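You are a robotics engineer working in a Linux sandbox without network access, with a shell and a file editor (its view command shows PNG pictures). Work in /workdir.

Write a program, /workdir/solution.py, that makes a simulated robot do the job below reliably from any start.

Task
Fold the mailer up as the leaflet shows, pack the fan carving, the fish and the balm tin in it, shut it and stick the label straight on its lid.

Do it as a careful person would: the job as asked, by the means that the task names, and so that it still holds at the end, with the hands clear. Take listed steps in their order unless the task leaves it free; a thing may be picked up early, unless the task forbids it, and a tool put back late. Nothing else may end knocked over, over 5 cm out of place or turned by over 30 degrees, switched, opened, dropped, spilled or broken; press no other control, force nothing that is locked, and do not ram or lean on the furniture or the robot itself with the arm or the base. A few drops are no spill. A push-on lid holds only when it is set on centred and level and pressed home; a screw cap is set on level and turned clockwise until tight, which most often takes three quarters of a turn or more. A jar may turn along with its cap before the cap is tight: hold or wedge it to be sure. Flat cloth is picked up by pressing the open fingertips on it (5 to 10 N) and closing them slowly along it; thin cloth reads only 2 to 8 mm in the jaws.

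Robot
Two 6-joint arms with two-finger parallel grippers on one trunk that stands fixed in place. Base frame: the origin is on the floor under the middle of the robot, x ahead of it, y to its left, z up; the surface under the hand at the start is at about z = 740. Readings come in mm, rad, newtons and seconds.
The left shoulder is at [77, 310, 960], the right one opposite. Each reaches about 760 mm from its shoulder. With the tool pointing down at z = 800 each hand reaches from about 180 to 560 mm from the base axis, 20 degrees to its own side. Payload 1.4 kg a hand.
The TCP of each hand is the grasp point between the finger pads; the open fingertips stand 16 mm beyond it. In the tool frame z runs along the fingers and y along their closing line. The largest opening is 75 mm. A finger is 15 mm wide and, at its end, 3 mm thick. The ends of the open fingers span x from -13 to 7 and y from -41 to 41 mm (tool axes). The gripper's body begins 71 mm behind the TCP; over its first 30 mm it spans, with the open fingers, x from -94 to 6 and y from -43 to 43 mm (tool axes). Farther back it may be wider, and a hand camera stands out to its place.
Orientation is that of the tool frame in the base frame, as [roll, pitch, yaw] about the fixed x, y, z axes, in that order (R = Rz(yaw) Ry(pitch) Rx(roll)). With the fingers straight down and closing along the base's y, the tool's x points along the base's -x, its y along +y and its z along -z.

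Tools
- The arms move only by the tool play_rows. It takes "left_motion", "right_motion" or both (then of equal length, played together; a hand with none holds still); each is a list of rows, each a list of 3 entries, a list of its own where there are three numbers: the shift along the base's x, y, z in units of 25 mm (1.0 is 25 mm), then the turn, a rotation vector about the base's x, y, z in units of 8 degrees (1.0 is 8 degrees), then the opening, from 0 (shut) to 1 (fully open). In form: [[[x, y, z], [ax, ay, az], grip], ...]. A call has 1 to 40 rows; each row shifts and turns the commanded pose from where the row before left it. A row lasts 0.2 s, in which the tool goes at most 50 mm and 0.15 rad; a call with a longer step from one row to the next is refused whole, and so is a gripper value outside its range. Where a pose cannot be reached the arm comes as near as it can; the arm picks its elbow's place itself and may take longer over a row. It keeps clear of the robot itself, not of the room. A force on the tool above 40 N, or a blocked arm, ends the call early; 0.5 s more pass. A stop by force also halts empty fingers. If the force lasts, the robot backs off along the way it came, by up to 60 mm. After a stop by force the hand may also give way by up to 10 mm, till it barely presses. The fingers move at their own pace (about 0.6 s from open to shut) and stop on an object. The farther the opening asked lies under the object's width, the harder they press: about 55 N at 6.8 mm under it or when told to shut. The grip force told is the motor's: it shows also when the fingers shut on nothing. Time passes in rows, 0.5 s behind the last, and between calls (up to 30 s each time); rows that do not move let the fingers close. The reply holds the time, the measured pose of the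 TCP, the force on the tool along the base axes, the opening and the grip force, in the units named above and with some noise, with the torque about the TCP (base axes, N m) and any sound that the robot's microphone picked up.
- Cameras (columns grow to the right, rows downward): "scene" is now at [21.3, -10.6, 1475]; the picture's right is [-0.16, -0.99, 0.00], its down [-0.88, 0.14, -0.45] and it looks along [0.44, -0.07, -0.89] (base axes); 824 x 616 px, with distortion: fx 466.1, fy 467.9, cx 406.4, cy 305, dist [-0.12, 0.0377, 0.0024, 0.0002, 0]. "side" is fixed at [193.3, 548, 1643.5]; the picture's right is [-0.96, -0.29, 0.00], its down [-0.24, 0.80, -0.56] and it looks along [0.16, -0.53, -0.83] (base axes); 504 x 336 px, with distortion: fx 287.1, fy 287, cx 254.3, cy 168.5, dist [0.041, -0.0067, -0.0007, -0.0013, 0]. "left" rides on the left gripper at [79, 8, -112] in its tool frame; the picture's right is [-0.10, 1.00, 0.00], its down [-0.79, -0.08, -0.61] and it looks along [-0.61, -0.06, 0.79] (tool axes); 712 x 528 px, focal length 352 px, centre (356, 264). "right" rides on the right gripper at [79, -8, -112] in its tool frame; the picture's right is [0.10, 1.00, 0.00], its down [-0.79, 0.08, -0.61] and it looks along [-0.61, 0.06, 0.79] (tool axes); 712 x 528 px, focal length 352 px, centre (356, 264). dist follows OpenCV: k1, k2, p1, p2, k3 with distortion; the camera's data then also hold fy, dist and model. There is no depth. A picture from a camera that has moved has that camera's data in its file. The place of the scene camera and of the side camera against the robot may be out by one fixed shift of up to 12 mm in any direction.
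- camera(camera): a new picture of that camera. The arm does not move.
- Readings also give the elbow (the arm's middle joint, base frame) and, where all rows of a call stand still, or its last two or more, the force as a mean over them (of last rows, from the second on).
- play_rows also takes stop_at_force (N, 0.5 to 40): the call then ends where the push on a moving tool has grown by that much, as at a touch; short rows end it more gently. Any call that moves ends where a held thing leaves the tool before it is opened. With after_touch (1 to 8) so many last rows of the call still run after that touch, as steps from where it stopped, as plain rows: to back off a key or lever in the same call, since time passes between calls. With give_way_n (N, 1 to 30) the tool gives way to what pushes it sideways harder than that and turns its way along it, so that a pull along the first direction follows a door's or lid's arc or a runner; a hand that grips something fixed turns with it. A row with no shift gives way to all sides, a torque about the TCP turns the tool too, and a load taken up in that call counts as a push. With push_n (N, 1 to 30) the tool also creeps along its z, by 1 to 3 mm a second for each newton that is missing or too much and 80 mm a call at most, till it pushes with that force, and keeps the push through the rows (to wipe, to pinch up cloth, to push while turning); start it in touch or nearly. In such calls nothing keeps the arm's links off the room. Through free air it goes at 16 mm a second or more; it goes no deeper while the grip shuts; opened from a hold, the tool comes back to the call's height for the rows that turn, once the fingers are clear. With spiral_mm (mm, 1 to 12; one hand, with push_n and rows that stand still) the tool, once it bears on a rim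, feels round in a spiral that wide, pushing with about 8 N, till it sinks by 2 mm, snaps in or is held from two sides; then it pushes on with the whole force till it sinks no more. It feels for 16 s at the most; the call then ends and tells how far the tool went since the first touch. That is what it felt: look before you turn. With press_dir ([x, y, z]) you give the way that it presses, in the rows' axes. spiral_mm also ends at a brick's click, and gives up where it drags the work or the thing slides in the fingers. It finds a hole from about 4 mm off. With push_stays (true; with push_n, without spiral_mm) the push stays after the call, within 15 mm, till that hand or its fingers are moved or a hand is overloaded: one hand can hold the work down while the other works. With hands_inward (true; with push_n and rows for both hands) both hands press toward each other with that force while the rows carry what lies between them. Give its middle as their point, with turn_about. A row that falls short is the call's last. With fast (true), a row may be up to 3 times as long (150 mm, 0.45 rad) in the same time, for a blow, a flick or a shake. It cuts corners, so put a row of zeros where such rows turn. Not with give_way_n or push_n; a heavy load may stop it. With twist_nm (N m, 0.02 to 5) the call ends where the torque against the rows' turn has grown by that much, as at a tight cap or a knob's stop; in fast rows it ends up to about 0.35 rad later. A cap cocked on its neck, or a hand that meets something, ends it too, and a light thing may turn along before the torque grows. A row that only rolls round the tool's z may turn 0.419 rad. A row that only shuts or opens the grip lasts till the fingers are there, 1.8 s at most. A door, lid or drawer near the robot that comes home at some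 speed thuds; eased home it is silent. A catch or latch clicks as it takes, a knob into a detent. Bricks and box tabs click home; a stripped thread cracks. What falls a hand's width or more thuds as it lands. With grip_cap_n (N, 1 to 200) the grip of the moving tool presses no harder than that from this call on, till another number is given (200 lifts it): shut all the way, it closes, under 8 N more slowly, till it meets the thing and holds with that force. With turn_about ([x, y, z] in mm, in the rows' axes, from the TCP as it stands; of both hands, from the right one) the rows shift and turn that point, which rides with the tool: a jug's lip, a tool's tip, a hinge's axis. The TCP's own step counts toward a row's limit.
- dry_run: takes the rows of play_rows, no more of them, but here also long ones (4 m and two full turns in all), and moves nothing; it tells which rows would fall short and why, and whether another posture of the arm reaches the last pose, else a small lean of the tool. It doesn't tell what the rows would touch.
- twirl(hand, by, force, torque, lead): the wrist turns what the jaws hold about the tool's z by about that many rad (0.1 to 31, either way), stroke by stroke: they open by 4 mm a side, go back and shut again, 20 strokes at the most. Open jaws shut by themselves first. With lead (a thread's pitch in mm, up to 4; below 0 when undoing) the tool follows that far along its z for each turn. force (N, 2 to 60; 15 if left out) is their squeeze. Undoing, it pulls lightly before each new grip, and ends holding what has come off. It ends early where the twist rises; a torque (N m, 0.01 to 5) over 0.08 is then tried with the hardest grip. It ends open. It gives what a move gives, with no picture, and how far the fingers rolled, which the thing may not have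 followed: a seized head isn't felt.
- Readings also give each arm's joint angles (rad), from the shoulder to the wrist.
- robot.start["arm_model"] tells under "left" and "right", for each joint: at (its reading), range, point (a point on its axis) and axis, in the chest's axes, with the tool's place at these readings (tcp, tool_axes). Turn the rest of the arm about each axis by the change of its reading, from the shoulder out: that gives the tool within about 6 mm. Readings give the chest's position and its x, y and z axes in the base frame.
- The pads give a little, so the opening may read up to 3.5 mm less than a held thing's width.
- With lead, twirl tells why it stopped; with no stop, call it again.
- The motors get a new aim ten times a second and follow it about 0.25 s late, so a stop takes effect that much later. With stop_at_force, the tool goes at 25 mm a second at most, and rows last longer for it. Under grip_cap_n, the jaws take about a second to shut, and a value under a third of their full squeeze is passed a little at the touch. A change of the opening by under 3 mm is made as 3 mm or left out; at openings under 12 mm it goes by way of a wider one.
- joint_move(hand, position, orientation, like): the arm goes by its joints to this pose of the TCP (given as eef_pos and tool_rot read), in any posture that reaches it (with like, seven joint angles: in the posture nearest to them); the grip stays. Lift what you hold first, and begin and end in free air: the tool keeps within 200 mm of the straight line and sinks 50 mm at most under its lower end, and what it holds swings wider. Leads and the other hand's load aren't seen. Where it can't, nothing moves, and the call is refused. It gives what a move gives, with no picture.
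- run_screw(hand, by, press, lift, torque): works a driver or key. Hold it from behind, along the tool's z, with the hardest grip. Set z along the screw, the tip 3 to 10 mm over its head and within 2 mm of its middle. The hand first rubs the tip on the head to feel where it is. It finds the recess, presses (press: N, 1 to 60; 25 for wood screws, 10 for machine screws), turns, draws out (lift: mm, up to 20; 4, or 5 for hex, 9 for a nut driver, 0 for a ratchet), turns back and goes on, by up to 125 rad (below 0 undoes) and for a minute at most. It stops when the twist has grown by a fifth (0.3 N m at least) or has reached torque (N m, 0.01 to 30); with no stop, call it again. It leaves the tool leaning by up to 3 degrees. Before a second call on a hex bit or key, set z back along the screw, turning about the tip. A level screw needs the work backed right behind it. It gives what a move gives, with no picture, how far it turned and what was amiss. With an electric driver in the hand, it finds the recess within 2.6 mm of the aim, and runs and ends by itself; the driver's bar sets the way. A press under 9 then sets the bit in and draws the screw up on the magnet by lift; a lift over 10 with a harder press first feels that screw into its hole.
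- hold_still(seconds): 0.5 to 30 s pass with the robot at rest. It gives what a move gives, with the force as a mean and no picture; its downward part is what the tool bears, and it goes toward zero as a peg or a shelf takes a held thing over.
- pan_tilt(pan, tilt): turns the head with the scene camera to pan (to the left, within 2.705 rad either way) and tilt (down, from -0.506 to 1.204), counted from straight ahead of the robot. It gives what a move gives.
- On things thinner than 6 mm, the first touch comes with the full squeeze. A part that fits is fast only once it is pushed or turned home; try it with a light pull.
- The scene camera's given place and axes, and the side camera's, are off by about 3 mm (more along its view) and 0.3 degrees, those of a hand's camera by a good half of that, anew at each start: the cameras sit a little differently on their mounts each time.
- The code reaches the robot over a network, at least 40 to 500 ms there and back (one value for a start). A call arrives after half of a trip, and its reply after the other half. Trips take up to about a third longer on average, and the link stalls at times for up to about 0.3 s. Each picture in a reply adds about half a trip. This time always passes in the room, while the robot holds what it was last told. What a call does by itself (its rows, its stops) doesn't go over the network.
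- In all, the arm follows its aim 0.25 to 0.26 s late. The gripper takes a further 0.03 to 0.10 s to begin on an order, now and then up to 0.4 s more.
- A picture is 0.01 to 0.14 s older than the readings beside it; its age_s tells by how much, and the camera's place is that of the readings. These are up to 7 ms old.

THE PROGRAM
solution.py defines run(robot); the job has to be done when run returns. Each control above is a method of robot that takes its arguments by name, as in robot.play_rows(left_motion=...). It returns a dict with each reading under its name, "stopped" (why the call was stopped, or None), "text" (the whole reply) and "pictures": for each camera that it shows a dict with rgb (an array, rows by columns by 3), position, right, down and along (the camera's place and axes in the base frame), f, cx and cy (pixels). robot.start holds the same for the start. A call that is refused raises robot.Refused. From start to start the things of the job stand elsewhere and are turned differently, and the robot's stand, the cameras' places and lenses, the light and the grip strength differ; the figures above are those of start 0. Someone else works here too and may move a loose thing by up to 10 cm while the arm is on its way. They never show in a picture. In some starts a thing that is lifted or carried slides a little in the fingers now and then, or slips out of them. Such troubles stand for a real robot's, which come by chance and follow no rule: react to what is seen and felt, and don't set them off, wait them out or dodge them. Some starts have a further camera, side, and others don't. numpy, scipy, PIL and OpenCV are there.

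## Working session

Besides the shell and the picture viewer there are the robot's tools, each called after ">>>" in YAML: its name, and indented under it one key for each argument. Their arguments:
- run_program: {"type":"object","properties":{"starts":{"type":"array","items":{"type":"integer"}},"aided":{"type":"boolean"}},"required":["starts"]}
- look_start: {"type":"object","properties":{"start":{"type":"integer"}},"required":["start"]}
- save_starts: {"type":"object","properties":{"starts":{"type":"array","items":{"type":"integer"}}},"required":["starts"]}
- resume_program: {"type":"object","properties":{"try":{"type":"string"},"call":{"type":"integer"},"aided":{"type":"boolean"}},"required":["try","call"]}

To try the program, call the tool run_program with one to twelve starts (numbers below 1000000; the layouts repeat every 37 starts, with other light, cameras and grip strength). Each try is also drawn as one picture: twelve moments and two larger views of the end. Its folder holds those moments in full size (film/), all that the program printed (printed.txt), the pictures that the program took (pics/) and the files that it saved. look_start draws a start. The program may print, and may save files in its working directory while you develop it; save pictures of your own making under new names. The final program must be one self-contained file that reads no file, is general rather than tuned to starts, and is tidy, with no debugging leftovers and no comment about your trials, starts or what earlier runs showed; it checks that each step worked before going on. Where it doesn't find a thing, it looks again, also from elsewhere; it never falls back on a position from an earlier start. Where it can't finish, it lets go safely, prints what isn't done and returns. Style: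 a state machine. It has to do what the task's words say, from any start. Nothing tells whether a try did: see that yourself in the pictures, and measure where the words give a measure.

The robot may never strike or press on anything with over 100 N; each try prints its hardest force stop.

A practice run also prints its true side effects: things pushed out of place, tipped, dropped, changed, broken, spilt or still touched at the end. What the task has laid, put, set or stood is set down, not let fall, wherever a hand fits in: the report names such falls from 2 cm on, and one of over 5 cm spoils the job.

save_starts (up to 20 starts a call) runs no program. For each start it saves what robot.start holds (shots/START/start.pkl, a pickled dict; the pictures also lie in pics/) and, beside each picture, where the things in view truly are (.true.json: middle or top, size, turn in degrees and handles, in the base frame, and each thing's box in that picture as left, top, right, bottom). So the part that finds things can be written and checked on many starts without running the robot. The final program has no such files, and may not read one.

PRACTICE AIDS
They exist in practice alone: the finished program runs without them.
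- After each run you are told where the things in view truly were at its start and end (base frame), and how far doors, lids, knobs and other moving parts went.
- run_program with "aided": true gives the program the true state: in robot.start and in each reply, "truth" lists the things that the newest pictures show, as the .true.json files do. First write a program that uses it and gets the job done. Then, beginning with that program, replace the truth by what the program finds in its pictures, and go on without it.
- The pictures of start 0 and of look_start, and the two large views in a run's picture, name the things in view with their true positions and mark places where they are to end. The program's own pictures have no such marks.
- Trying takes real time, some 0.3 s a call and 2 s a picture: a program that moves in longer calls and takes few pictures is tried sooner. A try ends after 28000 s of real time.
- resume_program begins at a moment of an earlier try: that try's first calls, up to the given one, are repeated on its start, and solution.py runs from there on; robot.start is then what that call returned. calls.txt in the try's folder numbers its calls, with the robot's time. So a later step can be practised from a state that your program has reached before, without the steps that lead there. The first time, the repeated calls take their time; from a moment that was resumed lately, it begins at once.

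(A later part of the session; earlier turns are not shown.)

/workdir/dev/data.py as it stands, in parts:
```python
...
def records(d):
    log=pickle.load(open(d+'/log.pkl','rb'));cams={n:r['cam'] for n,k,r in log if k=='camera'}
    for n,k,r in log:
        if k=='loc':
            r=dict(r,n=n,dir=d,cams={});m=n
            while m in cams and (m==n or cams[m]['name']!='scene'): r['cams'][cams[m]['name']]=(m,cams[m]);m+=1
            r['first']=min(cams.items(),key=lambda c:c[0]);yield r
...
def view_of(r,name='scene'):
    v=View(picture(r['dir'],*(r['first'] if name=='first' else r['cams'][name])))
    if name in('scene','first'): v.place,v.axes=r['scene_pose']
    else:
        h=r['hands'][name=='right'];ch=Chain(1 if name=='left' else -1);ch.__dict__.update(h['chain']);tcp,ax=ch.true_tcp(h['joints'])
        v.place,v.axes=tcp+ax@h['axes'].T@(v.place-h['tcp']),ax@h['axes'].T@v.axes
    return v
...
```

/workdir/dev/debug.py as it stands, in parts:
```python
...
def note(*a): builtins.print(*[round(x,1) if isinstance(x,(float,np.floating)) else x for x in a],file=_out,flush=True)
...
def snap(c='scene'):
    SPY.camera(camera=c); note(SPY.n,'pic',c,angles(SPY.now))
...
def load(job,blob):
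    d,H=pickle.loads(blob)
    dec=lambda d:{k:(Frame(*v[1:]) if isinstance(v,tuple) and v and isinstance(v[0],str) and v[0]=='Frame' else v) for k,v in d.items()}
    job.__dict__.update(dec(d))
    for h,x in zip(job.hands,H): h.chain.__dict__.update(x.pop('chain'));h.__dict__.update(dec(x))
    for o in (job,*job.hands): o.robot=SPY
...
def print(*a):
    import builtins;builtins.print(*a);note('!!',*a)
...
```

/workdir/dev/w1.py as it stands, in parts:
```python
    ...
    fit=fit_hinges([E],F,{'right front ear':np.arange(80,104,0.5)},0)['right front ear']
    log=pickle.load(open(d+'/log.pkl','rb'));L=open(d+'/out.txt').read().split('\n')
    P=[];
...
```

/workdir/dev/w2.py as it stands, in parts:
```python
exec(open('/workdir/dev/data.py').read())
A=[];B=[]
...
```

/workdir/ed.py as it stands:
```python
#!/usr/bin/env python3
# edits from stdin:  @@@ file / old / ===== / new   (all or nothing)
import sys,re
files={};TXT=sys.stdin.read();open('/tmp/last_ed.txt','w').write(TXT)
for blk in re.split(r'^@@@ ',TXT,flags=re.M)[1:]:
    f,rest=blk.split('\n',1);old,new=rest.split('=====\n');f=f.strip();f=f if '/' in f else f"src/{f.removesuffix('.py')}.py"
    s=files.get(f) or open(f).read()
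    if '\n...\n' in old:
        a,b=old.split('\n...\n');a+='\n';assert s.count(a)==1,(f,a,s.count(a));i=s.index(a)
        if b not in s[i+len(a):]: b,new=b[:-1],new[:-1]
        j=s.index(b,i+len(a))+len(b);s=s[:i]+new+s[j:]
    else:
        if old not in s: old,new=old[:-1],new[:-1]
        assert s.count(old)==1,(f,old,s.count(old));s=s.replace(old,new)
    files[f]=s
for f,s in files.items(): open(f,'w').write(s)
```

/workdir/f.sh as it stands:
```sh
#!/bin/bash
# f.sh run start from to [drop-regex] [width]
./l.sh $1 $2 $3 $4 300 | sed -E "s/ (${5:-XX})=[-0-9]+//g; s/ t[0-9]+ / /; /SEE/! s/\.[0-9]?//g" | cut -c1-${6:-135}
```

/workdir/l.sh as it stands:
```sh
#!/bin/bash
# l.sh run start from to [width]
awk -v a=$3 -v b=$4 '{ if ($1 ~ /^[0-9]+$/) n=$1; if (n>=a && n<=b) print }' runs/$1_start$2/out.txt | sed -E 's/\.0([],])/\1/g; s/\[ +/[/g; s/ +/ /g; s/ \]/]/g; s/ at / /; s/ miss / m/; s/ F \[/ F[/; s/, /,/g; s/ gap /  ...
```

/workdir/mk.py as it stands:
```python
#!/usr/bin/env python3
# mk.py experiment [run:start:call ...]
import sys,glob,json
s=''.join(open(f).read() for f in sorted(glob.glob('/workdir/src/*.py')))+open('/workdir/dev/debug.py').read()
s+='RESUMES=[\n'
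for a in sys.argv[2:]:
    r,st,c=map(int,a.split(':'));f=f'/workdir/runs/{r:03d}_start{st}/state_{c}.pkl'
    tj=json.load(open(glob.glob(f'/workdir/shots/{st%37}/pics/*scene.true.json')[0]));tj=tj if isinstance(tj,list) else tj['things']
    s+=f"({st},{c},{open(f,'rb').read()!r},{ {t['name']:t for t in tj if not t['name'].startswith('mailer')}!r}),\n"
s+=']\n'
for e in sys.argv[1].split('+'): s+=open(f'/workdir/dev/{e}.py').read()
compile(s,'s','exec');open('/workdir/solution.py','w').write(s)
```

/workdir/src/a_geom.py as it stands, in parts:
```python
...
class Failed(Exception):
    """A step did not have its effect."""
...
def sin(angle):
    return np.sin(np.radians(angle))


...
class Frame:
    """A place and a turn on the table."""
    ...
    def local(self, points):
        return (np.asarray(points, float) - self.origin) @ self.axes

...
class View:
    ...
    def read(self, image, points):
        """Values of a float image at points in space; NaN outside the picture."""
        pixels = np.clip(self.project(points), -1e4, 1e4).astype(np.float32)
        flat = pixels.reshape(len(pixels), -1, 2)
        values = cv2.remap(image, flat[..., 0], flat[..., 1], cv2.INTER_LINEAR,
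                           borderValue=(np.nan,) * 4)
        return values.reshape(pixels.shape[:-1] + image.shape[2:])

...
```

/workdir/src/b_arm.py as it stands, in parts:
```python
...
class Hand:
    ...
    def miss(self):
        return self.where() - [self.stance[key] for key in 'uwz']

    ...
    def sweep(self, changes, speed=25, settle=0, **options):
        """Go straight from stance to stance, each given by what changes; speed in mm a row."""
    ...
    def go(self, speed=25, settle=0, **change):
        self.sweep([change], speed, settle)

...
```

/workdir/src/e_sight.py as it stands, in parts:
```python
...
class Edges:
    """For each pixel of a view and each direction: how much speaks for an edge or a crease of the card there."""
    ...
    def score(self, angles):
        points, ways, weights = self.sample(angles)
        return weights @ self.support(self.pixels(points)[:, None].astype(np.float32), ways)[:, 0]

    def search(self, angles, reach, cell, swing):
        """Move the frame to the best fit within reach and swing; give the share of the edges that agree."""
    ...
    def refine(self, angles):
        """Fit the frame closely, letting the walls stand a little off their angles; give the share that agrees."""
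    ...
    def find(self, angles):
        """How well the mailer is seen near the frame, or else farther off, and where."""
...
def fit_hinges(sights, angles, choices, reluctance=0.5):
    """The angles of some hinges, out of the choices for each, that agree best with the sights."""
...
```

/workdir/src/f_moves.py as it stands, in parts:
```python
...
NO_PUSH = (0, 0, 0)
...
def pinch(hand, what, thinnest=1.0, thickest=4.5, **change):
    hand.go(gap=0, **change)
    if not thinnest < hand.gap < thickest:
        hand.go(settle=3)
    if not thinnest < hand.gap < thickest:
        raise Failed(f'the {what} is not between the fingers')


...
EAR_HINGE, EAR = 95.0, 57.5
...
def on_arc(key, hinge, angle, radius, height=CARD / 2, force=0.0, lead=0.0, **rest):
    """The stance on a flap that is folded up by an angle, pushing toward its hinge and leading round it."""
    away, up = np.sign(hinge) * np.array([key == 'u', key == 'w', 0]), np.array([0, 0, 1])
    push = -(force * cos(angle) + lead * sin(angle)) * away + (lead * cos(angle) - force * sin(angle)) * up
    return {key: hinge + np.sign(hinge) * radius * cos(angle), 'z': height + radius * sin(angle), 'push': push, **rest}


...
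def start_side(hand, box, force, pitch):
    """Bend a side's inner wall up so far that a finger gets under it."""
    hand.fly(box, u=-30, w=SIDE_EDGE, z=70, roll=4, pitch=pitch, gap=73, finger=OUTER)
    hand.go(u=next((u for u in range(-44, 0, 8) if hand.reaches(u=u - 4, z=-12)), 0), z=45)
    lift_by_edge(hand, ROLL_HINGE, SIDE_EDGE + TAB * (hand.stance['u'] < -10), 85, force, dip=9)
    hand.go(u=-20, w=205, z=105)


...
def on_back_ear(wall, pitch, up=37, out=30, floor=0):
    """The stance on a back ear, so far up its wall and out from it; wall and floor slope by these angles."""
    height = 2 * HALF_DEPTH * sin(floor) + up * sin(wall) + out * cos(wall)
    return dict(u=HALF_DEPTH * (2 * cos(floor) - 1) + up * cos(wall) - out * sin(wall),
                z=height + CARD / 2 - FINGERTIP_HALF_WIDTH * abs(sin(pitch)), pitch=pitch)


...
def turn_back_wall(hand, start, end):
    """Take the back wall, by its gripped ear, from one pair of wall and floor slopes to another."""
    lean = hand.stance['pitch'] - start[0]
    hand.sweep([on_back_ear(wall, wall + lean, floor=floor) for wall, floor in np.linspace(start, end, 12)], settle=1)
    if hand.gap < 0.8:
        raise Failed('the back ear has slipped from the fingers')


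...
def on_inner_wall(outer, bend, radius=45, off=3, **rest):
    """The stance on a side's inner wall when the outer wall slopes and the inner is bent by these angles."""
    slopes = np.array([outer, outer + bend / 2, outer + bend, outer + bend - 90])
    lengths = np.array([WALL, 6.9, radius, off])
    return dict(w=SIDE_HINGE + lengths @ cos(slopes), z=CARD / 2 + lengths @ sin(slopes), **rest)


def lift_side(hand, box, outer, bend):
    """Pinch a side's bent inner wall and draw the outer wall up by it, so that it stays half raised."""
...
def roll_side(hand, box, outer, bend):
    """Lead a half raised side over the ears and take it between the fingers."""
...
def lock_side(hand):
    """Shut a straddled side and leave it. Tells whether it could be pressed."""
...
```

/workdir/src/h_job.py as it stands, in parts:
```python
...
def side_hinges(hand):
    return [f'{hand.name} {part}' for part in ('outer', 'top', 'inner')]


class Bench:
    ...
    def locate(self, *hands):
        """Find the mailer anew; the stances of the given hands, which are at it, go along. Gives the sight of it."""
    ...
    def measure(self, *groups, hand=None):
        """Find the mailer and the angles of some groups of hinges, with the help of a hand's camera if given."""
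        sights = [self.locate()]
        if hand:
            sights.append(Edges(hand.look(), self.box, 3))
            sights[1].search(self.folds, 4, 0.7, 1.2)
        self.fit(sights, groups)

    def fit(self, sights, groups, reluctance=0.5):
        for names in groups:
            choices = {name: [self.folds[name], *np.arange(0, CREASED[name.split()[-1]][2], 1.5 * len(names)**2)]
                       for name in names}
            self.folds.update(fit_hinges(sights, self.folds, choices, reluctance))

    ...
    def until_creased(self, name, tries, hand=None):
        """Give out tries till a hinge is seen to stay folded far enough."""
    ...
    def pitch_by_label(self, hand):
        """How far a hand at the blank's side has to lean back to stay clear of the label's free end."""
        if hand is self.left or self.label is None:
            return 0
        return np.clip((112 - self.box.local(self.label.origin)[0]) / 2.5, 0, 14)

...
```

```bash
cd /workdir && ./ed.py <<'E'
@@@ f_moves
    hand.go(u=-20, w=205, z=105)
=====
    hand.sweep([dict(u=-20, w=205, z=120), dict(w=330)])
@@@ f_moves
               + [dict(w=w, z=z, roll=22, speed=8) for w, z in ((140, table + 6), (128, 16), (112, 28), (95, 38))])
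...
    hand.sweep([on_arc('w', EAR_HINGE, a, 44) for a in (130, 100, 75)] + [dict(z=90, w=130, roll=10)], speed=16)
=====
               + [dict(w=w, z=z, roll=22, speed=8)
                  for w, z in ((140, table + 6), (128, 16), (112, 29), (95, 41), (82, 42))], settle=1)
    for force in 4, 8, 12:
        if hand.miss()[1] > 9:
            hand.go(push=(0, -force, 0), settle=2)
    if hand.miss()[1] < 13:
        hand.sweep([on_arc('w', EAR_HINGE, a, 41, roll=25, gap=20) for a in (122, 140, 158, 172)], speed=10,
                   settle=20 if hand.name == 'left' else 8)
    hand.sweep([on_arc('w', EAR_HINGE, a, 44) for a in (130, 100, 75)] + [dict(z=90, w=130, roll=10)], speed=16)
@@@ f_moves
def pin_front_ear(hand, heading, slack):
...
    return pitch > 56 and hand.miss()[0] - lag[0] < slack
=====
def pin_front_ear(hand, heading):
    """Lower the fingers that hold the back ear over the front ear. Tells whether that went in between them.

    Fingers that land on the ear are levered up as they lean further, well before they meet the front wall.
    """
    hand.sweep([dict(heading=heading, w=EAR_HINGE + 30 * sin(heading), **on_back_ear(70, 32))]
               + [on_back_ear(wall, wall - 42) for wall in (80, 90)] + [dict(push=(-3, 0, -10))], speed=12, settle=1)
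    lags, force = [hand.miss()], hand.force[2]
    for pitch in 52, 55, 57, 59, 61, 63:
        hand.go(settle=1, **on_back_ear(90, pitch))
        rises = hand.miss() - lags
        if pitch < 58 and max(rises[:, 0] + rises[:, 2]) > 2.5:
            return False
        if rises[0, 2] + (hand.force[2] - force) / 4 > 3 or max(rises[:, 2]) > 2.5:
            break
        lags.append(hand.miss())
    return pitch > 56


def release_back_wall(hand):
    """Let the upright back wall down to where it rests, and open the fingers round its ear."""
    hand.sweep([dict(push=NO_PUSH, **on_back_ear(wall, wall - 33)) for wall in (88, 75, 62, 50, 38)], speed=12)
    hand.go(gap=20, settle=2)
    hand.go(heading=0, w=EAR_HINGE, **on_back_ear(37, -1))
@@@ h_job
        left, right = self.left, self.right
        self.locate(right)
...
        if self.folds['front'] < 80:
=====
        left, right, ear = self.left, self.right, 'right front ear'
        skew = fit_hinges([self.locate(right)], self.folds, {ear: np.arange(82, 101, 0.5)}, 0)[ear] - 91.2
        right.go(push=NO_PUSH)
        for further in 0, 2.3, -2.3, 4.5, -4.5, 1, -1:
            turn_back_wall(right, (self.folds['back'], 0), (70, 0))
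            self.folds['back'] = 89
            if pin_front_ear(right, -skew / 3 - further * np.sign(skew)):
                left.go(gap=24, settle=2)
                self.measure(['front'], hand=left)
                if self.folds['front'] > 85:
                    break
                left.go(gap=0)
            release_back_wall(right)
            self.folds.update(front=88, back=37)
            self.locate(right)
            right.go(settle=1)
            pinch(right, 'back ear')
        else:
            raise Failed('the front ear does not go between the fingers')
        left.go(gap=40)
        left.sweep([dict(z=110), dict(w=150, z=130, gap=0)])
        self.fit([self.locate()], [['front']], reluctance=7)
        if self.folds['front'] < 80:
@@@ h_job
        unrolled = {'front': 50, 'back': 40, 'left outer'
=====
        unrolled = {'front': 52, 'back': 37, 'left outer'
@@@ h_job
else {'front': 50, 'back': 40}
=====
else {'front': 52, 'back': 37}
@@@ e_sight
        edges, finds = copy(self), []
...
                break
=====
        finds = []
        for reach, cell, swing, enough in (18, 1.5, 5, 0.4), (3, 1.5, 1, 0.31), (120, 3, 33, 0):
            edges = copy(self)
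            edges.search(angles, reach, cell, swing)
            finds.append((edges.refine(angles), edges.frame))
            if any(share > enough for share, _ in finds):
                break
E
cat > dev/w3.py <<'E'
exec(open('/workdir/dev/data.py').read())
n=0
for d in sorted(glob.glob(sys.argv[1])):
    L=open(d+'/out.txt').read()
    for r in records(d):
        m=re.search(r'^%d LOC .*err (\[.*?\]) (\[.*?\])'%r['n'],L,re.M)
        if m and eval(m[2]) and eval(m[2])[0]<=40:
            n+=1;E=Edges(view_of(r),Frame(*r['old']));s,f=E.find(r['folds']);t=Frame(*r['box']);e=np.r_[t.local(f.origin)[:2],f.yaw-t.yaw];o=np.array(m[1].strip('[]').split(),float)
            if np.abs(e-o).max()>1.2: print(d[5:],r['n'],r['tag'],o,m[2],'->',e,round(s*100),flush=True)
print(n)
E
(timeout 550 python3 dev/w3.py 'runs/086_*' > /tmp/a.txt & timeout 550 python3 dev/w3.py 'runs/08[45]_*' > /tmp/b.txt; wait); cat /tmp/a.txt /tmp/b.txt
```

```text
086_start11 427 pin_ears [15.7 -1.1 -0. ] [23, 23] -> [ 0.8 -0.6  0.2] 43
086_start11 449 pin_ears [25.   0.3 -1.3] [22, 18] -> [15.5 -0.4 -0.2] 27
086_start11 493 pin_ears [-0.4  6.8  0. ] [21, 26] -> [-0.1  1.1  0.2] 25
086_start11 499 pin_ears [0.1 1.2 0.2] [27, 27] -> [ 0.1 -0.5  0.2] 27
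086_start11 574 raise_back [-19.6  80.6   0.1] [9, 18] -> [14.3 -5.3  5.5] 18
086_start53 425 pin_ears [10.1 -1.3 -1.1] [24, 27] -> [-1.7 -1.2 -0.5] 43
086_start53 508 pin_ears [16.8 -4.8 -3.1] [23, 21] -> [ 1.1 -5.  -0.8] 37
086_start53 530 pin_ears [28.2 -6.1 -0.7] [20, 19] -> [19.3 -2.2 -3.4] 24
086_start53 774 pin_ears [ -1.3 -25.6   5.8] [11, 15] -> [ -2.2 -23.    1.8] 15
086_start53 914 lock_left_side [ 9.8 -1.9  0.7] [25, 20] -> [-0.6 -1.4 -0. ] 42
086_start67 532 raise_back [-0.2 -3.6  0.7] [29, 31] -> [ 1.  -3.6  0.5] 32
086_start67 784 lock_left_side [-0.  -1.8 -0. ] [26, 19] -> [-0.3  2.   0.3] 27
086_start67 948 lock_left_side [-0.4 -0.3  0.1] [23, 23] -> [ 0.1  2.9 -0.3] 23
163
084_start1 862 stick_label [-0.5  2.4 -0.3] [15, 16] -> [63.3  2.6  0.3] 16
084_start22 878 shut_lid [-2.4 -0.5 -0.2] [19, 29] -> [-2.2  2.6 -0.4] 30
084_start27 895 stick_label [ 3.1  0.3 -0. ] [20, 15] -> [ 1.3  0.  -0.3] 20
084_start29 847 stick_label [1.4 0.3 0.2] [31, 31] -> [3.4 0.3 0.1] 31
084_start5 496 lock_right_side [1.2 3.5 0.1] [40] -> [ 1.2  2.  -0. ] 42
084_start63 824 stick_label [ 0.9 -0.3 -0.4] [31, 31] -> [ 2.1 -2.  -0.4] 31
085_start2 416 lock_left_side [ 3.7 -2.5 -0.3] [37] -> [ 0.5 -2.2 -0.4] 47
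240
```

```bash
cd /workdir && ./f.sh 086 14 484 545 'Lbe|Lfe|Li|Lt|Lo|Rbe|Rfe|B|F' 140 | grep -v let_go; grep -h "LOC" runs/08[56]_*/out.txt | wc -l;  for d in runs/08[56]_*; do awk '/-> stick_label|-> press_label/{on=1} on&&/ LOC /{match($0,/\[[0-9, ]+\] (BADLOC)?$/);printf "%s",substr($0,RSTART,RLENGTH);on=0}' $d/out.txt; done
```

```text
485 hold_side l [-24 96 40] m[0 1 -1] F[-2 1 0] p18 g9 | [358,-2,742] -89 0 L=-1
487 slide_box* l [-26 94 41] m[-1 -0 -0] F[3 -2 -2] p18 g9 | [361,68,742] -91 1 L=-1 Ri=9
489 lock_right_side l [-27 95 40] m[-2 0 -2] F[1 -2 3] p18 g9 | [361,68,742] -91 0 L=-1 Ri=9
490 LOC 375 64 -1 moved [-2 -1] err [0 -0 -0] [49] 
492 lift_side* r [-16 278 112] m[-1 0 -2] F[1 0 0] p14 g70 | [361,68,741] -91 0 L=-1 Ri=9
494 lift_side r [-15 202 38] m[-0 -1 -2] F[0 -0 -3] p14 g70 | [361,69,742] -91 0 Ri=8 Rt=-1
496 lift_side r [-17 204 38] m[-2 0 -1] F[0 1 3] p14 g0 | [361,69,742] -91 0 Ri=8 Rt=-1
498 lift_side r [-17 204 38] m[-2 0 -2] F[0 1 3] p14 g40 | [361,69,742] -91 0 Ri=8 Rt=-1
500 lift_side r [-13 231 149] m[1 -3 -0] F[-0 -0 1] p14 g40 | [361,69,742] -91 0 L=-1
501 LOC 375 64 -1 moved [-0 0] err [0 -0 -0] [39] 
501 FIT right outer=0/0?;
503 lift_side* r [-17 277 112] m[-2 0 -2] F[-0 1 2] p14 g69 | [361,69,742] -91 0 L=-1 Ri=8
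505 lift_side r [-14 201 39] m[0 -2 -1] F[0 -0 -3] p14 g69 | [361,69,742] -91 0 Ri=8
507 lift_side r [-16 203 38] m[-1 -0 -1] F[0 0 2] p14 g0 | [361,69,742] -91 0 Ri=8
509 lift_side r [-17 203 38] m[-2 -0 -2] F[0 1 0] p14 g40 | [361,69,741] -91 0 Ri=8
511 lift_side r [-13 232 150] m[1 -2 0] F[-0 -1 1] p14 g40 | [361,69,741] -91 0 L=-1
512 LOC 375 64 -1 moved [0 0] err [0 -0 -0] [39] 
512 FIT right outer=0/0?;
514 lift_side* r [-15 278 113] m[-0 0 -1] F[0 0 2] p14 g69 | [361,69,741] -91 0 L=-1 Ri=8
516 lift_side r [-15 203 40] m[-0 -0 -0] F[0 -0 -2] p14 g69 | [361,69,741] -91 0 Ri=8
518 lift_side r [-16 204 39] m[-1 0 -1] F[-0 0 2] p14 g0 | [361,69,741] -91 0 Ri=8
520 lift_side r [-17 204 39] m[-2 0 -1] F[0 1 2] p14 g40 | [361,69,741] -91 0 Ri=8
522 lift_side r [-13 232 150] m[1 -2 0] F[0 0 1] p14 g40 | [361,69,741] -91 0 L=-1
523 LOC 375 64 -1 moved [0 0] err [-0 -0 0] [39] 
523 FIT right outer=0/0?;
!! Setback in lock_right_side: the right outer hinge does not stay folded
== saved 523 -> recover t753
537 recover* l [299 450 178] m[-0 0 -1] F[-4 -2 -2] p-0 g25 | [361,69,741] -91 0 Ri=8
539 recover* r [301 448 179] m[1 -1 -0] F[1 0 1] p-0 g56 | [361,69,741] -91 0
541 FIT right outer=0/0?; right inner=12/8?;
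== saved 541 -> lock_right_side t779
542 LOC 375 64 -1 moved [-0 0] err [-0 -0 0] [50] 
544 hold_side* l [-24 96 114] m[0 1 -0] F[3 -2 -0] p18 g34 | [361,69,741] -91 0 L=-1
953
[44] [43] [44] [43] [44] [45] [45] [43] [42] [43] [43] [43] [43] [46] [46] [45] [43] [43] [43] [44] [44] [43] [44] [43] [43] [43] [41] [41] [43] [43] [45] [45] [43] [42] [43] [43] 
```

```bash
cd /workdir && ./ed.py <<'E'
@@@ f_moves
    """Pinch a side's bent inner wall and draw the outer wall up by it, so that it stays half raised."""
=====
    """Pinch a side's bent inner wall and draw the outer wall half up by it. Tells whether the pinch took."""
@@@ f_moves
    if hand.gap > 1:
        hand.sweep([on_inner_wall(outer, 90
=====
    pinched = hand.gap > 1
    if pinched:
        hand.sweep([on_inner_wall(outer, 90
@@@ f_moves
dict(w=235, z=150, roll=30)])
=====
dict(w=235, z=150, roll=30)])
    return pinched
@@@ h_job
    def check_side(self, hand):
...
            self.folds.update({outer: sprung[outer], top: 0, inner: sprung[top] + sprung[inner]})
=====
    def check_side(self, hand, pressed=True):
        """Tells whether a side that was rolled in is seen to stay so; notes its angles if it has sprung open."""
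        outer, top, inner = side_hinges(hand)
        edges = self.locate()
        sprung = {**self.folds, outer: 50, top: 30, inner: 75}
        choices = {outer: np.arange(35 if pressed else 8, 70, 3), inner: np.arange(50, 105, 5)}
        sprung.update(fit_hinges([edges], sprung, choices))
        if not pressed or edges.score(sprung) > edges.score(self.folds) + 9:
            self.folds.update({outer: sprung[outer], top: 0, inner: sprung[top] + sprung[inner]})
@@@ h_job
    def fold_side(self, hand):
...
                return
=====
    def crease_inner_wall(self, hand):
        for force in self.until_creased(hand.name + ' inner', (15, 18, 12) * 2, hand):
            start_side(hand, self.box, force, self.pitch_by_label(hand))

    def fold_side(self, hand):
        outer, top, inner = side_hinges(hand)
        for _ in range(3):
            for _ in self.until_creased(outer, range(3)):
                self.crease_inner_wall(hand)
                if lift_side(hand, self.box, self.folds[outer], self.folds[inner]):
                    self.folds[inner] = min(self.folds[inner], 20 + self.folds[inner] / 2)
                else:
                    self.measure([inner], hand=hand)
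            roll_side(hand, self.box, self.folds[outer], self.folds[inner])
            self.folds.update({outer: 90, top: 85, inner: 95})
            if self.check_side(hand, lock_side(hand)):
                return
@@@ h_job
            for force in self.until_creased(inner, (15, 18, 12) * 2, hand):
                start_side(hand, self.box, force, self.pitch_by_label(hand))
=====
            self.crease_inner_wall(hand)
E
cat > dev/full.py <<'E'
MAX_SETBACKS=3
_pin=pin_front_ear;_first=[1]
def pin_front_ear(hand,heading):
    k=int(SPY.start['right_eef_pos'][0]*10)%5
    if _first and _first.pop() and k<2: heading+=(4,-4)[k];note('!! forced heading',heading)
    snap('right');note('  heading',heading)
    return _pin(hand,heading)
E
./mk.py full && python3 dev/fake.py | tail -30; cat src/g_lid.py src/g_pack.py; python3 - <<'E'
import pickle
print({i:int(pickle.load(open(f'/workdir/shots/{i}/start.pkl','rb'))['right_eef_pos'][0]*10)%5 for i in range(37)})
E
```

```text
# ---------------------------------------------------------------- moves for the lid

LID, WING_HINGE = 119.8, 87.3
RIM = WALL + CARD / 2


def hold_lid(hand, box):
    """Pinch the upright lid across the hinge of a flat wing."""
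    hand.fly(box, u=20, w=210, z=165, heading=90, pitch=70, gap=50)
    hand.sweep([dict(u=HALF_DEPTH + 2, w=175), dict(w=70, z=150)], speed=20)
    pinch(hand, 'lid')


def fold_wing(hand, box):
    """Sweep a wing round with one finger till it lies on the upright lid, and squeeze the two."""
    def on_wing(angle):
        radius, force = np.interp(angle, (90, 140), (47, 37)), np.interp(angle, (0, 50, 110, 165), (0, 3, 3, 0))
        u = HALF_DEPTH - radius * sin(angle) + np.interp(angle, (0, 90), (8, 1.5)) * cos(angle)
        behind = HALF_DEPTH + np.interp(angle, (0, 90, 140), (14, 12, 3))
        return dict(u=u, w=WING_HINGE + radius * cos(angle) + 1.5 * sin(angle), gap=behind - u,
                    push=(-force * cos(angle), -force * sin(angle), 0))

    hand.fly(box, u=0, w=210, z=150, heading=90, pitch=72, finger=INNER, gap=6)
    hand.sweep([dict(u=HALF_DEPTH + 25, w=175, z=130), dict(w=on_wing(0)['w'])])
    hand.sweep([on_wing(angle) for angle in (0, 25, 50, 70, 90, 110, 130, 150, 165)], speed=8)
    pinch(hand, 'folded wing', 4, 11, u=HALF_DEPTH - 0.5, finger=MIDDLE, settle=3)


def leave_wing(hand):
    hand.sweep([dict(u=HALF_DEPTH - 18, gap=50, push=NO_PUSH), dict(u=HALF_DEPTH - 28, w=85, gap=74), dict(w=130),
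                dict(w=190, z=170)], speed=14)


def on_lid(lid, radius):
    """The place (u, z) on the lid's outer face, so far from its hinge, when it is shut by an angle."""
    return np.array([HALF_DEPTH - radius * sin(lid) + CARD / 2 * cos(lid),
                     RIM + radius * cos(lid) + CARD / 2 * sin(lid)])


def on_tuck(lid, tuck, radius):
    """The place (u, z) on the tuck flap's outer face, so far from its hinge."""
    return on_lid(lid, LID) - on_lid(lid, 0) + on_lid(lid + tuck, radius)


def at(place, **rest):
    return dict(u=place[0], z=place[1], **rest)


def start_tuck(hand, box):
    """Pinch the upright tuck flap and bend it forward, so that it stays leaning."""
    hand.fly(box, u=40, w=170, z=280, heading=90, pitch=50, gap=50)
    hand.sweep([dict(u=HALF_DEPTH + 2, w=110, z=280), dict(w=15, z=RIM + LID + 38, pitch=42)], speed=20)
    pinch(hand, 'tuck flap')
    hand.sweep([at(on_tuck(0, angle, 40), roll=-angle, push=(0, 0, -4)) for angle in range(0, 71, 10)], settle=3)
    hand.sweep([at(on_tuck(0, angle, 40), roll=-angle, push=NO_PUSH) for angle in (60, 50, 38)])
    hand.go(gap=30)
    hand.go(speed=14, **at(on_tuck(0, 32, 88)))


def behind_tuck(lid, tuck, radius=50):
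    """The stance with the inner fingertip on the tuck flap and the outer one clear of the lid."""
    u, z = on_tuck(lid, tuck, radius)
    return dict(u=u, z=z, finger=INNER, roll=-lid * tuck / 220,
                gap=np.clip(HALF_DEPTH - (z - RIM) * sin(lid) / cos(lid) + 22 - u, 12, 74))


def fold_tuck(hand, box, lid, tuck, w, force):
    """Come down behind the leaning tuck flap and sweep it round to an angle."""
    hand.fly(box, u=30, w=170, z=280, heading=90, pitch=45, gap=12, finger=INNER)
    hand.sweep([dict(behind_tuck(lid, 5, 88), w=w + 15, pitch=42), dict(behind_tuck(lid, 15), w=w, speed=14)])
    for angles in np.array_split(np.linspace(25, tuck, 11), 4):
        hand.sweep([dict(behind_tuck(lid, angle), push=(-force * cos(angle), 0, -force * sin(angle)))
                    for angle in angles], speed=10)
        if hand.miss()[2] > 12:
            raise Failed('the tuck flap does not fold')
        force += max(hand.miss()[0] - 2, 0) / 2


def leave_tuck(hand):
    hand.sweep([dict(behind_tuck(0, angle, 52), push=NO_PUSH) for angle in (110, 90, 65)]
               + [dict(z=260, w=60, gap=30), dict(w=190, z=240, pitch=60)], speed=14)


def astride_lid(lid):
    """The stance with the outer fingertip on the lid and the inner one holding the tuck flap in."""
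    front = on_tuck(lid, 114, 48)
    du, dz = on_lid(lid, LID - np.interp(lid, (0, 35), (20, 40))) - front
    return at(front, finger=INNER, gap=np.hypot(du, dz), roll=-np.degrees(np.arctan2(dz, du)),
              push=(0, 0, np.interp(lid, (15, 42), (-8, -4))))


def lower_lid(hand, lid):
    """Bring the lid down with its tuck flap held in, till the flap is behind the front wall."""
    for angles in np.array_split(np.linspace(lid, 58, 6), 3):
        hand.sweep([astride_lid(angle) for angle in angles], speed=8)
    for angle, gap, roll in (62, 54, -15), (70, 66, 0):
        hand.go(speed=8, **at(on_lid(angle, LID - 40), finger=OUTER, gap=gap, roll=roll))


def press_lid(hand):
    hand.sweep([at(on_lid(angle, LID - 40), gap=70, roll=5, push=(0, 0, -4)) for angle in (80, 90)], speed=6, settle=1)
    hand.sweep([dict(push=(0, 0, -force)) for force in (8, 12, 16, 20)], settle=4)
    hand.sweep([dict(push=NO_PUSH), dict(z=130, speed=10), dict(w=150)])


# ---------------------------------------------------------------- moves for the goods

# Each thing's width, where along its length and under which heading it is taken, and the stance for laying it down.
GOODS = {'fan carving': (54, 2, 68, dict(u=7, w=-34.5, heading=0, pitch=32, roll=7)),
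         'fish': (34, -7, 90, dict(u=7, w=16, heading=0, pitch=31, roll=0)),
         'balm tin': (49, 0, 90, dict(u=1, w=51.5, heading=90, pitch=8, roll=-6))}


def hover(hand, name, spot):
    width, _, heading, place = GOODS[name]
    hand.fly(spot, **dict(place, u=-10, w=25, z=80, heading=heading, gap=min(width + 26, 74)))


def straddle(hand, spot, hold):
    """Bring the pads, which lie behind the leaning fingertips, over the place where a thing is to be held."""
    heading = hand.stance['heading']
    hand.refer(spot)
    hand.go(u=0, w=hold - hand.stance['pitch'] / 3, z=BOARD + 32, heading=heading, settle=2)


def pick(hand, name):
    """Take the thing under the fingers across its width, and lift it clear of the others."""
    width, _, _, place = GOODS[name]
    lag = hand.miss()[2]
    ground = touch_down(hand, BOARD + 4, 24, force=4) - abs(place['roll']) / 4
    hand.sweep([dict(z=ground + 1.5 - max(lag, 0)), dict(gap=0)], settle=4, grip_cap_n=25)
    hand.laden = True
    hand.go(z=ground + 45, speed=10)
    if abs(hand.gap - width) > 7:
        raise Failed(f'the {name} is not between the fingers')


def lay(hand, name, box, hold):
    """Carry the held thing round the wing and over the wall, and ease it down and up to its neighbour."""
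    width, _, _, place = GOODS[name]
    hand.refer(box)
    beside = max(hand.stance['w'], 255)
    hand.sweep([dict(w=beside), dict(place, u=-6, w=beside, z=60), dict(w=165, z=RIM + 24), dict(w=place['w'] + 8)])
    hand.go(u=place['u'] - hold)
    hand.sweep([dict(z=34, speed=16), dict(z=28, speed=3)])
    lag = hand.miss()[2]
    for z in np.arange(24, -12, -2.5):
        hand.go(z=z, w=place['w'] + np.interp(z, (13, 16), (0, 8)), speed=4)
        if hand.miss()[2] > lag + 2.5:
            break
    if hand.gap < width - 12:
        raise Failed(f'the {name} has slipped from the fingers')
    hand.laden = False
    hand.sweep([dict(gap=hand.gap + 7)], settle=2, grip_cap_n=200)
    hand.sweep([dict(z=30, speed=8), dict(z=RIM + 25), dict(u=-8), dict(w=250)])


# ---------------------------------------------------------------- moves for the label

LID_TOP = RIM + CARD / 2
LABEL_PLACE = 0, -20, 0


def take_label(hand, label):
    """Raise the label's free end on the lower finger, pinch it and peel it off its feeder."""
    hand.refer(label)
    hand.go(u=-66, w=0, z=61, finger=INNER, gap=32, heading=90, roll=-62, speed=12, settle=2)
    hand.go(u=-33, speed=6, settle=1)
    du, _, dz = np.clip(-hand.miss(), -4, 4)
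    hand.frame = label.moved(du, 0, 0).sloped(dz / 2, 0)
    hand.sweep([dict(u=-32.5), dict(u=-31.5, z=75, gap=24), dict(u=-28, z=81, gap=14)], speed=4, settle=1)
    hand.has_label = True
    hand.go(u=-24, z=87, finger=MIDDLE, gap=0, settle=4)
    hand.sweep([dict(u=-25, z=95), dict(u=-23, z=110), dict(u=-19, z=135), dict(z=170, speed=12)], speed=5)


def lay_label(hand, spot):
    """Bring the label's far end down on the lid, then its held end."""
    hand.refer(spot)
    hand.sweep([dict(u=-15, w=0, z=127, heading=90, speed=12), dict(u=-24, z=110), dict(u=-29, z=95),
                dict(u=-31, z=84)], speed=6)


def free_label(hand):
    """Open the fingers and draw the lower one out from under the label."""
    hand.has_label = False
    hand.go(finger=INNER, gap=14, settle=3)
    hand.sweep([dict(u=-46, z=84, roll=-55), dict(u=-64, z=86), dict(u=-70, z=130, speed=16)], speed=3)
    hand.go(u=-30, w=120, z=160)


def reach_label(hand, spot):
    hand.fly(spot, u=20, w=80, z=150, heading=90, pitch=30, gap=8)
    hand.go(w=0, z=100)
    press_down(hand, 14, height=LID_TOP)


def rub_label(hand):
    """Press the label on at its ends, its corners and its middle."""
    for w, gap in (0, 66), (-18, 70), (18, 70), (0, 24):
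        hand.sweep([dict(push=NO_PUSH), dict(z=96), dict(u=0, w=w, gap=gap)])
        press_down(hand, 12, height=LID_TOP)
    hand.sweep([dict(push=NO_PUSH), dict(z=96), dict(w=100, z=150)])
{0: 0, 1: 3, 2: 1, 3: 2, 4: 4, 5: 0, 6: 2, 7: 1, 8: 0, 9: 2, 10: 3, 11: 3, 12: 2, 13: 2, 14: 2, 15: 2, 16: 4, 17: 4, 18: 1, 19: 2, 20: 3, 21: 2, 22: 3, 23: 1, 24: 0, 25: 1, 26: 1, 27: 0, 28: 4, 29: 1, 30: 4, 31: 1, 32: 2, 33: 1, 34: 1, 35: 0, 36: 0}Traceback (most recent call last):
  File "/workdir/dev/fake.py", line 37, in <module>
    while s: s=s()
               ~^^
  File "<string>", line 1615, in pin_ears
  File "<string>", line 731, in fit_hinges
  File "<string>", line 729, in merit
  File "<string>", line 729, in <genexpr>
AttributeError: type object 'E' has no attribute 'score'
```

```bash
cd /workdir && cat dev/fake.py
```

```text
# dry offline run of the moves with an ideal arm and an ideal eye, to catch coding errors and see clearances
import glob,pickle,sys
exec(''.join(open(f).read() for f in sorted(glob.glob('/workdir/src/*.py'))))
np.set_printoptions(precision=0,suppress=True,linewidth=200)
st=pickle.load(open('/workdir/shots/0/start.pkl','rb'))
class Rb: start=st;Refused=KeyError
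rows=0;worst={}
def caller():
    f=sys._getframe(2)
    while f.f_code.co_name in('go','park','pinch','sweep','fly','carry','step','<listcomp>','reaches'): f=f.f_back
    return f.f_code.co_name
_ja=Hand.joints_at
def ja(h,fr,s):
    j=_ja(h,fr,s);axes=(fr.axes@turn([0,0,-h.side*s['heading']])@turn([-h.side*s['roll'],0,0])@turn([0,-s['pitch'],0])@DOWN)
    k=caller(),h.name[0];worst[k]=max(worst.get(k,0),np.linalg.norm(turn_of(h.chain.true_tcp(j)[1]@axes.T)));return j
Hand.joints_at=ja
def play(h,steps,other=(),**o):
    global rows
    plans={x:s for x,s in((h,steps),(h.other,other)) if s};rows+=len(rows_for(plans,0)[h.name+'_motion'])+5
    for x,s in plans.items(): x.joints=s[-1][0];x.gap=s[-1][1] or 8;x.tcp,x.axes=x.chain.links(x.joints)[2:];x.clicks=1
Hand.play=play;Hand.can_play=lambda *a:True;Hand.look=lambda h:None
def touch_down(h,height=0,reach=9,force=0): h.go(z=height);return height
def pinch(h,w,a=0,b=0,**c): h.go(gap=0,**c)
_pick,_lay=pick,lay
def pick(h,n,*a):
    try:_pick(h,n,*a)
    except Failed:pass
def lay(h,n,*a):
    g=GOODS[n];GOODS[n]=(8,*g[1:]);_lay(h,n,*a)
class E: view=None
Bench.check_side=lambda s,h:True;see_label_closely=lambda v,n:n.sloped(3,0)
Bench.locate=lambda s,*h:E;Bench.measure=lambda s,*a,**k:None;Bench.scene=lambda s:None
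see_thing=lambda v,n,near,g,reach,s:near if reach<300 else None
Bench.seek=lambda s,h,n,*a:Frame(520 if n!='label' else 460,s.lane+325*h.side)
for x,y in((300,-170),(345,30),(320,-70)):
    job=Job(Rb);job.box=Frame(x,y,7);job.lane=y;job.park();s=job.square_blank;rows=0;worst={}
    while s: s=s()
    print(x,y,rows*0.2,{k:round(v) for k,v in worst.items() if v>2})
```

```bash
cd /workdir && sed -i 's/^class E: view=None/class E: view=None;score=lambda a:0/; s/Bench.check_side=lambda s,h:True/Bench.fit=lambda *a,**k:0;Bench.check_side=lambda s,h,p=0:True/' dev/fake.py && python3 dev/fake.py | tail; ./mk.py full; cp -r src old/src_087
```

```text
Not done: sticking the label on straight
300 -170 853.0 {('grip_back_ear', 'l'): 4, ('leave_back_ear', 'l'): 7, ('start_tuck', 'r'): 4, ('fold_tuck', 'r'): 3, ('leave_tuck', 'r'): 6, ('fold_wing', 'r'): 20, ('leave_wing', 'r'): 13}
Not done: sticking the label on straight
345 30 850.2 {('hold_lid', 'l'): 13, ('fold_wing', 'r'): 4, ('crease_wings', 'l'): 4, ('fold_wing', 'l'): 19, ('leave_wing', 'l'): 9}
Not done: sticking the label on straight
320 -70 855.6 {('hold_lid', 'l'): 3, ('fold_wing', 'r'): 16, ('fold_wing', 'l'): 8, ('leave_wing', 'r'): 6}
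```

>>> run_program:
  starts: [25,28,31,32,34,35,11,14,53,67,39,47]
  aided: true

```text
start 25: the program ran to its end; ended at 1086 s after 936 calls; force stops 0; side effects: none; picture: runs/087_start25/film.png
truly, at the start (base frame, mm): mailer middle [291.0, -23.0, 741.0], turned -86.0 degrees; fan carving middle [550.0, 315.0, 757.0], turned -90.0 degrees; mailer inside top [295.0, -22.0, 743.0], turned -86.0 degrees; fish middle [470.0, 316.0, 757.0], turned -90.0 degrees; balm tin middle [390.0, 315.0, 757.0], turned -90.0 degrees; label middle [461.0, -345.0, 815.0], turned -86.0 degrees; yellow duster middle [308.0, 466.0, 758.0], its own corners [[218.0, 504.0, 741.0], [199.0, 459.0, 741.0], [398.0, 465.0, 741.0], [348.0, 535.0, 743.0]], 31% lying open; mailer back wall middle [389.0, -15.0, 741.0], turned to -0.0 degrees (shut 90.0, open 0.0); mailer right outer wall middle [301.0, -157.0, 741.0], turned to 0.0 degrees (shut 90.0, open 0.0); mailer right back ear middle [397.0, -138.0, 741.0], turned to 0.0 degrees (shut 90.0, open 0.0); mailer right wall top middle [304.0, -197.0, 741.0], turned to 0.0 degrees (shut 90.0, open 0.0); mailer front wall middle [194.0, -30.0, 741.0], turned to 0.0 degrees (shut 90.0, open 0.0); mailer right front ear middle [204.0, -152.0, 741.0], turned to -0.0 degrees (shut 90.0, open 0.0); mailer right inner wall middle [307.0, -236.0, 741.0], turned to 0.0 degrees (shut 90.0, open 0.0); mailer lid middle [485.0, -8.0, 741.0], turned to -0.0 degrees (shut 90.0, open 0.0); mailer right lid wing middle [494.0, -122.0, 741.0], turned to 0.0 degrees (shut 90.0, open 0.0)
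truly, at the end (base frame, mm): mailer middle [354.0, 24.0, 741.0], turned -92.0 degrees; fan carving middle [355.0, -18.0, 751.0], turned -20.0 degrees; mailer inside top [358.0, 24.0, 743.0], turned -92.0 degrees; fish middle [354.0, 34.0, 751.0], turned -9.0 degrees; balm tin middle [359.0, 76.0, 751.0], turned -93.0 degrees; label middle [353.0, 4.0, 815.0], turned -92.0 degrees; yellow duster middle [308.0, 466.0, 758.0], its own corners [[218.0, 504.0, 741.0], [199.0, 459.0, 741.0], [398.0, 465.0, 741.0], [348.0, 535.0, 743.0]], 31% lying open; label feeder middle [499.0, -343.0, 777.0], turned -86.0 degrees; order board middle [470.0, 315.0, 744.0], turned -90.0 degrees; blue duster middle [534.0, 474.0, 755.0], its own corners [[510.0, 467.0, 746.0], [465.0, 442.0, 741.0], [644.0, 445.0, 741.0], [640.0, 570.0, 741.0]], 35% lying open; mailer left wall top middle [358.0, 119.0, 815.0], turned to 85.4 degrees (shut 90.0, open 0.0); mailer left front ear middle [324.0, 120.0, 777.0], turned to 89.6 degrees (shut 90.0, open 0.0); mailer left outer wall middle [358.0, 122.0, 778.0], turned to 89.6 degrees (shut 90.0, open 0.0); mailer left inner wall middle [358.0, 115.0, 779.0], turned to 94.0 degrees (shut 90.0, open 0.0); mailer left lid wing middle [359.0, 107.0, 785.0], turned to 97.5 degrees (shut 90.0, open 0.0); mailer left back ear middle [391.0, 117.0, 776.0], turned to 89.6 degrees (shut 90.0, open 0.0)
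truly, parts that move: mailer back wall turns from 90 (shut) to 0 (open) degrees: -0 at the start, -0 to 91.9 on the way, 90.7 at the end; mailer right outer wall turns from 90 (shut) to 0 (open) degrees: 0 at the start, 0 to 90.4 on the way, 89.6 at the end; mailer right back ear turns from 90 (shut) to 0 (open) degrees: 0 at the start, 0 to 172 on the way, 89.6 at the end; mailer right wall top turns from 90 (shut) to 0 (open) degrees: 0 at the start, -0.5 to 91 on the way, 89.6 at the end; mailer front wall turns from 90 (shut) to 0 (open) degrees: 0 at the start, 0 to 90.3 on the way, 89.4 at the end; mailer right front ear turns from 90 (shut) to 0 (open) degrees: -0 at the start, -0 to 172 on the way, 89.6 at the end; mailer right inner wall turns from 90 (shut) to 0 (open) degrees: 0 at the start, 0 to 140.5 on the way, 89.8 at the end; mailer lid turns from 90 (shut) to 0 (open) degrees: -0 at the start, -2.3 to 91.5 on the way, 91.5 at the end
The mailer is packed, shut and labelled.

start 28: the program ran to its end; ended at 991 s after 947 calls; force stops 0; side effects: none; picture: runs/087_start28/film.png
truly, at the start (base frame, mm): mailer middle [341.0, -122.0, 741.0], turned -86.0 degrees; fan carving middle [563.0, 209.0, 757.0], turned -92.0 degrees; mailer inside top [345.0, -122.0, 743.0], turned -86.0 degrees; fish middle [483.0, 213.0, 757.0], turned -92.0 degrees; balm tin middle [403.0, 215.0, 757.0], turned -92.0 degrees; label middle [462.0, -435.0, 815.0], turned -90.0 degrees; mailer front wall middle [243.0, -130.0, 741.0], turned to 0.0 degrees (shut 90.0, open 0.0); mailer back wall middle [439.0, -115.0, 741.0], turned to -0.0 degrees (shut 90.0, open 0.0); mailer right outer wall middle [351.0, -257.0, 741.0], turned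 to 0.0 degrees (shut 90.0, open 0.0); mailer left outer wall middle [331.0, 12.0, 741.0], turned to 0.0 degrees (shut 90.0, open 0.0); yellow duster middle [308.0, 366.0, 758.0], its own corners [[218.0, 404.0, 741.0], [199.0, 359.0, 741.0], [398.0, 365.0, 741.0], [348.0, 435.0, 743.0]], 31% lying open; mailer right front ear middle [253.0, -252.0, 741.0], turned to -0.0 degrees (shut 90.0, open 0.0); mailer left front ear middle [235.0, -7.0, 741.0], turned to -0.0 degrees (shut 90.0, open 0.0); mailer right back ear middle [446.0, -238.0, 741.0], turned to 0.0 degrees (shut 90.0, open 0.0); mailer left back ear middle [428.0, 7.0, 741.0], turned to 0.0 degrees (shut 90.0, open 0.0); mailer right wall top middle [354.0, -297.0, 741.0], turned to 0.0 degrees (shut 90.0, open 0.0)
truly, at the end (base frame, mm): mailer middle [349.0, -35.0, 741.0], turned -92.0 degrees; fan carving middle [349.0, -74.0, 751.0], turned -20.0 degrees; mailer inside top [353.0, -35.0, 743.0], turned -92.0 degrees; fish middle [351.0, -24.0, 751.0], turned -3.0 degrees; balm tin middle [351.0, 16.0, 751.0], turned -96.0 degrees; label middle [347.0, -57.0, 814.0], turned -92.0 degrees; yellow duster middle [308.0, 366.0, 758.0], its own corners [[218.0, 404.0, 741.0], [199.0, 359.0, 741.0], [398.0, 365.0, 741.0], [348.0, 435.0, 743.0]], 31% lying open; label feeder middle [500.0, -435.0, 777.0], turned -90.0 degrees; blue duster middle [534.0, 374.0, 755.0], its own corners [[510.0, 367.0, 746.0], [465.0, 342.0, 741.0], [644.0, 345.0, 741.0], [640.0, 470.0, 741.0]], 35% lying open; mailer right wall top middle [345.0, -130.0, 815.0], turned to 86.5 degrees (shut 90.0, open 0.0); mailer right outer wall middle [345.0, -133.0, 778.0], turned to 89.6 degrees (shut 90.0, open 0.0); mailer right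 front ear middle [311.0, -128.0, 777.0], turned to 89.6 degrees (shut 90.0, open 0.0); mailer right inner wall middle [345.0, -126.0, 779.0], turned to 92.9 degrees (shut 90.0, open 0.0); mailer right back ear middle [378.0, -131.0, 776.0], turned to 89.6 degrees (shut 90.0, open 0.0); mailer right lid wing middle [347.0, -115.0, 786.0], turned to 103.1 degrees (shut 90.0, open 0.0); order board middle [483.0, 212.0, 744.0], turned -92.0 degrees
truly, parts that move: mailer front wall turns from 90 (shut) to 0 (open) degrees: 0 at the start, 0 to 90.8 on the way, 89.4 at the end; mailer back wall turns from 90 (shut) to 0 (open) degrees: -0 at the start, -0 to 92.2 on the way, 90.7 at the end; mailer right outer wall turns from 90 (shut) to 0 (open) degrees: 0 at the start, 0 to 90.4 on the way, 89.6 at the end; mailer left outer wall turns from 90 (shut) to 0 (open) degrees: 0 at the start, 0 to 90.4 on the way, 89.7 at the end; mailer right front ear turns from 90 (shut) to 0 (open) degrees: -0 at the start, -0 to 172 on the way, 89.6 at the end; mailer left front ear turns from 90 (shut) to 0 (open) degrees: -0 at the start, -0 to 172 on the way, 89.6 at the end; mailer right back ear turns from 90 (shut) to 0 (open) degrees: 0 at the start, 0 to 172 on the way, 89.6 at the end; mailer left back ear turns from 90 (shut) to 0 (open) degrees: 0 at the start, 0 to 172 on the way, 89.6 at the end
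The mailer is packed, shut and labelled.

start 31: the program ran to its end; ended at 1030 s after 982 calls; force stops 0; side effects: none; picture: runs/087_start31/film.png
truly, at the start (base frame, mm): mailer middle [352.0, -120.0, 741.0], turned -100.0 degrees; fan carving middle [600.0, 215.0, 757.0], turned -90.0 degrees; mailer inside top [356.0, -121.0, 743.0], turned -100.0 degrees; fish middle [520.0, 216.0, 757.0], turned -90.0 degrees; balm tin middle [440.0, 215.0, 757.0], turned -90.0 degrees; label middle [510.0, -446.0, 815.0], turned -95.0 degrees; mailer front wall middle [256.0, -103.0, 741.0], turned to 0.0 degrees (shut 90.0, open 0.0); yellow duster middle [358.0, 366.0, 758.0], its own corners [[268.0, 404.0, 741.0], [249.0, 359.0, 741.0], [448.0, 365.0, 741.0], [398.0, 435.0, 743.0]], 31% lying open; mailer right front ear middle [235.0, -224.0, 741.0], turned to -0.0 degrees (shut 90.0, open 0.0); mailer right outer wall middle [328.0, -253.0, 741.0], turned to 0.0 degrees (shut 90.0, open 0.0); mailer back wall middle [449.0, -138.0, 741.0], turned to -0.0 degrees (shut 90.0, open 0.0); mailer right wall top middle [321.0, -292.0, 741.0], turned to 0.0 degrees (shut 90.0, open 0.0); mailer left front ear middle [279.0, 17.0, 741.0], turned to -0.0 degrees (shut 90.0, open 0.0); mailer right back ear middle [426.0, -258.0, 741.0], turned to 0.0 degrees (shut 90.0, open 0.0); mailer left outer wall middle [376.0, 13.0, 741.0], turned to 0.0 degrees (shut 90.0, open 0.0); mailer right inner wall middle [314.0, -331.0, 741.0], turned to 0.0 degrees (shut 90.0, open 0.0)
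truly, at the end (base frame, mm): mailer middle [351.0, -44.0, 741.0], turned -92.0 degrees; fan carving middle [355.0, -88.0, 751.0], turned -23.0 degrees; mailer inside top [355.0, -44.0, 743.0], turned -92.0 degrees; fish middle [353.0, -33.0, 751.0], turned -2.0 degrees; balm tin middle [352.0, 7.0, 751.0], turned -92.0 degrees; label middle [343.0, -63.0, 814.0], turned -93.0 degrees; yellow duster middle [358.0, 366.0, 758.0], its own corners [[268.0, 404.0, 741.0], [249.0, 359.0, 741.0], [448.0, 365.0, 741.0], [398.0, 435.0, 743.0]], 31% lying open; label feeder middle [548.0, -450.0, 777.0], turned -95.0 degrees; mailer right wall top middle [347.0, -139.0, 815.0], turned to 79.9 degrees (shut 90.0, open 0.0); blue duster middle [584.0, 374.0, 755.0], its own corners [[560.0, 367.0, 746.0], [515.0, 342.0, 741.0], [694.0, 345.0, 741.0], [690.0, 470.0, 741.0]], 35% lying open; mailer right outer wall middle [347.0, -143.0, 778.0], turned to 89.7 degrees (shut 90.0, open 0.0); mailer right front ear middle [313.0, -138.0, 777.0], turned to 89.6 degrees (shut 90.0, open 0.0); mailer right inner wall middle [347.0, -136.0, 780.0], turned to 99.5 degrees (shut 90.0, open 0.0); mailer right back ear middle [380.0, -141.0, 776.0], turned to 89.6 degrees (shut 90.0, open 0.0); mailer right lid wing middle [349.0, -125.0, 786.0], turned to 103.0 degrees (shut 90.0, open 0.0); order board middle [520.0, 215.0, 744.0], turned -90.0 degrees
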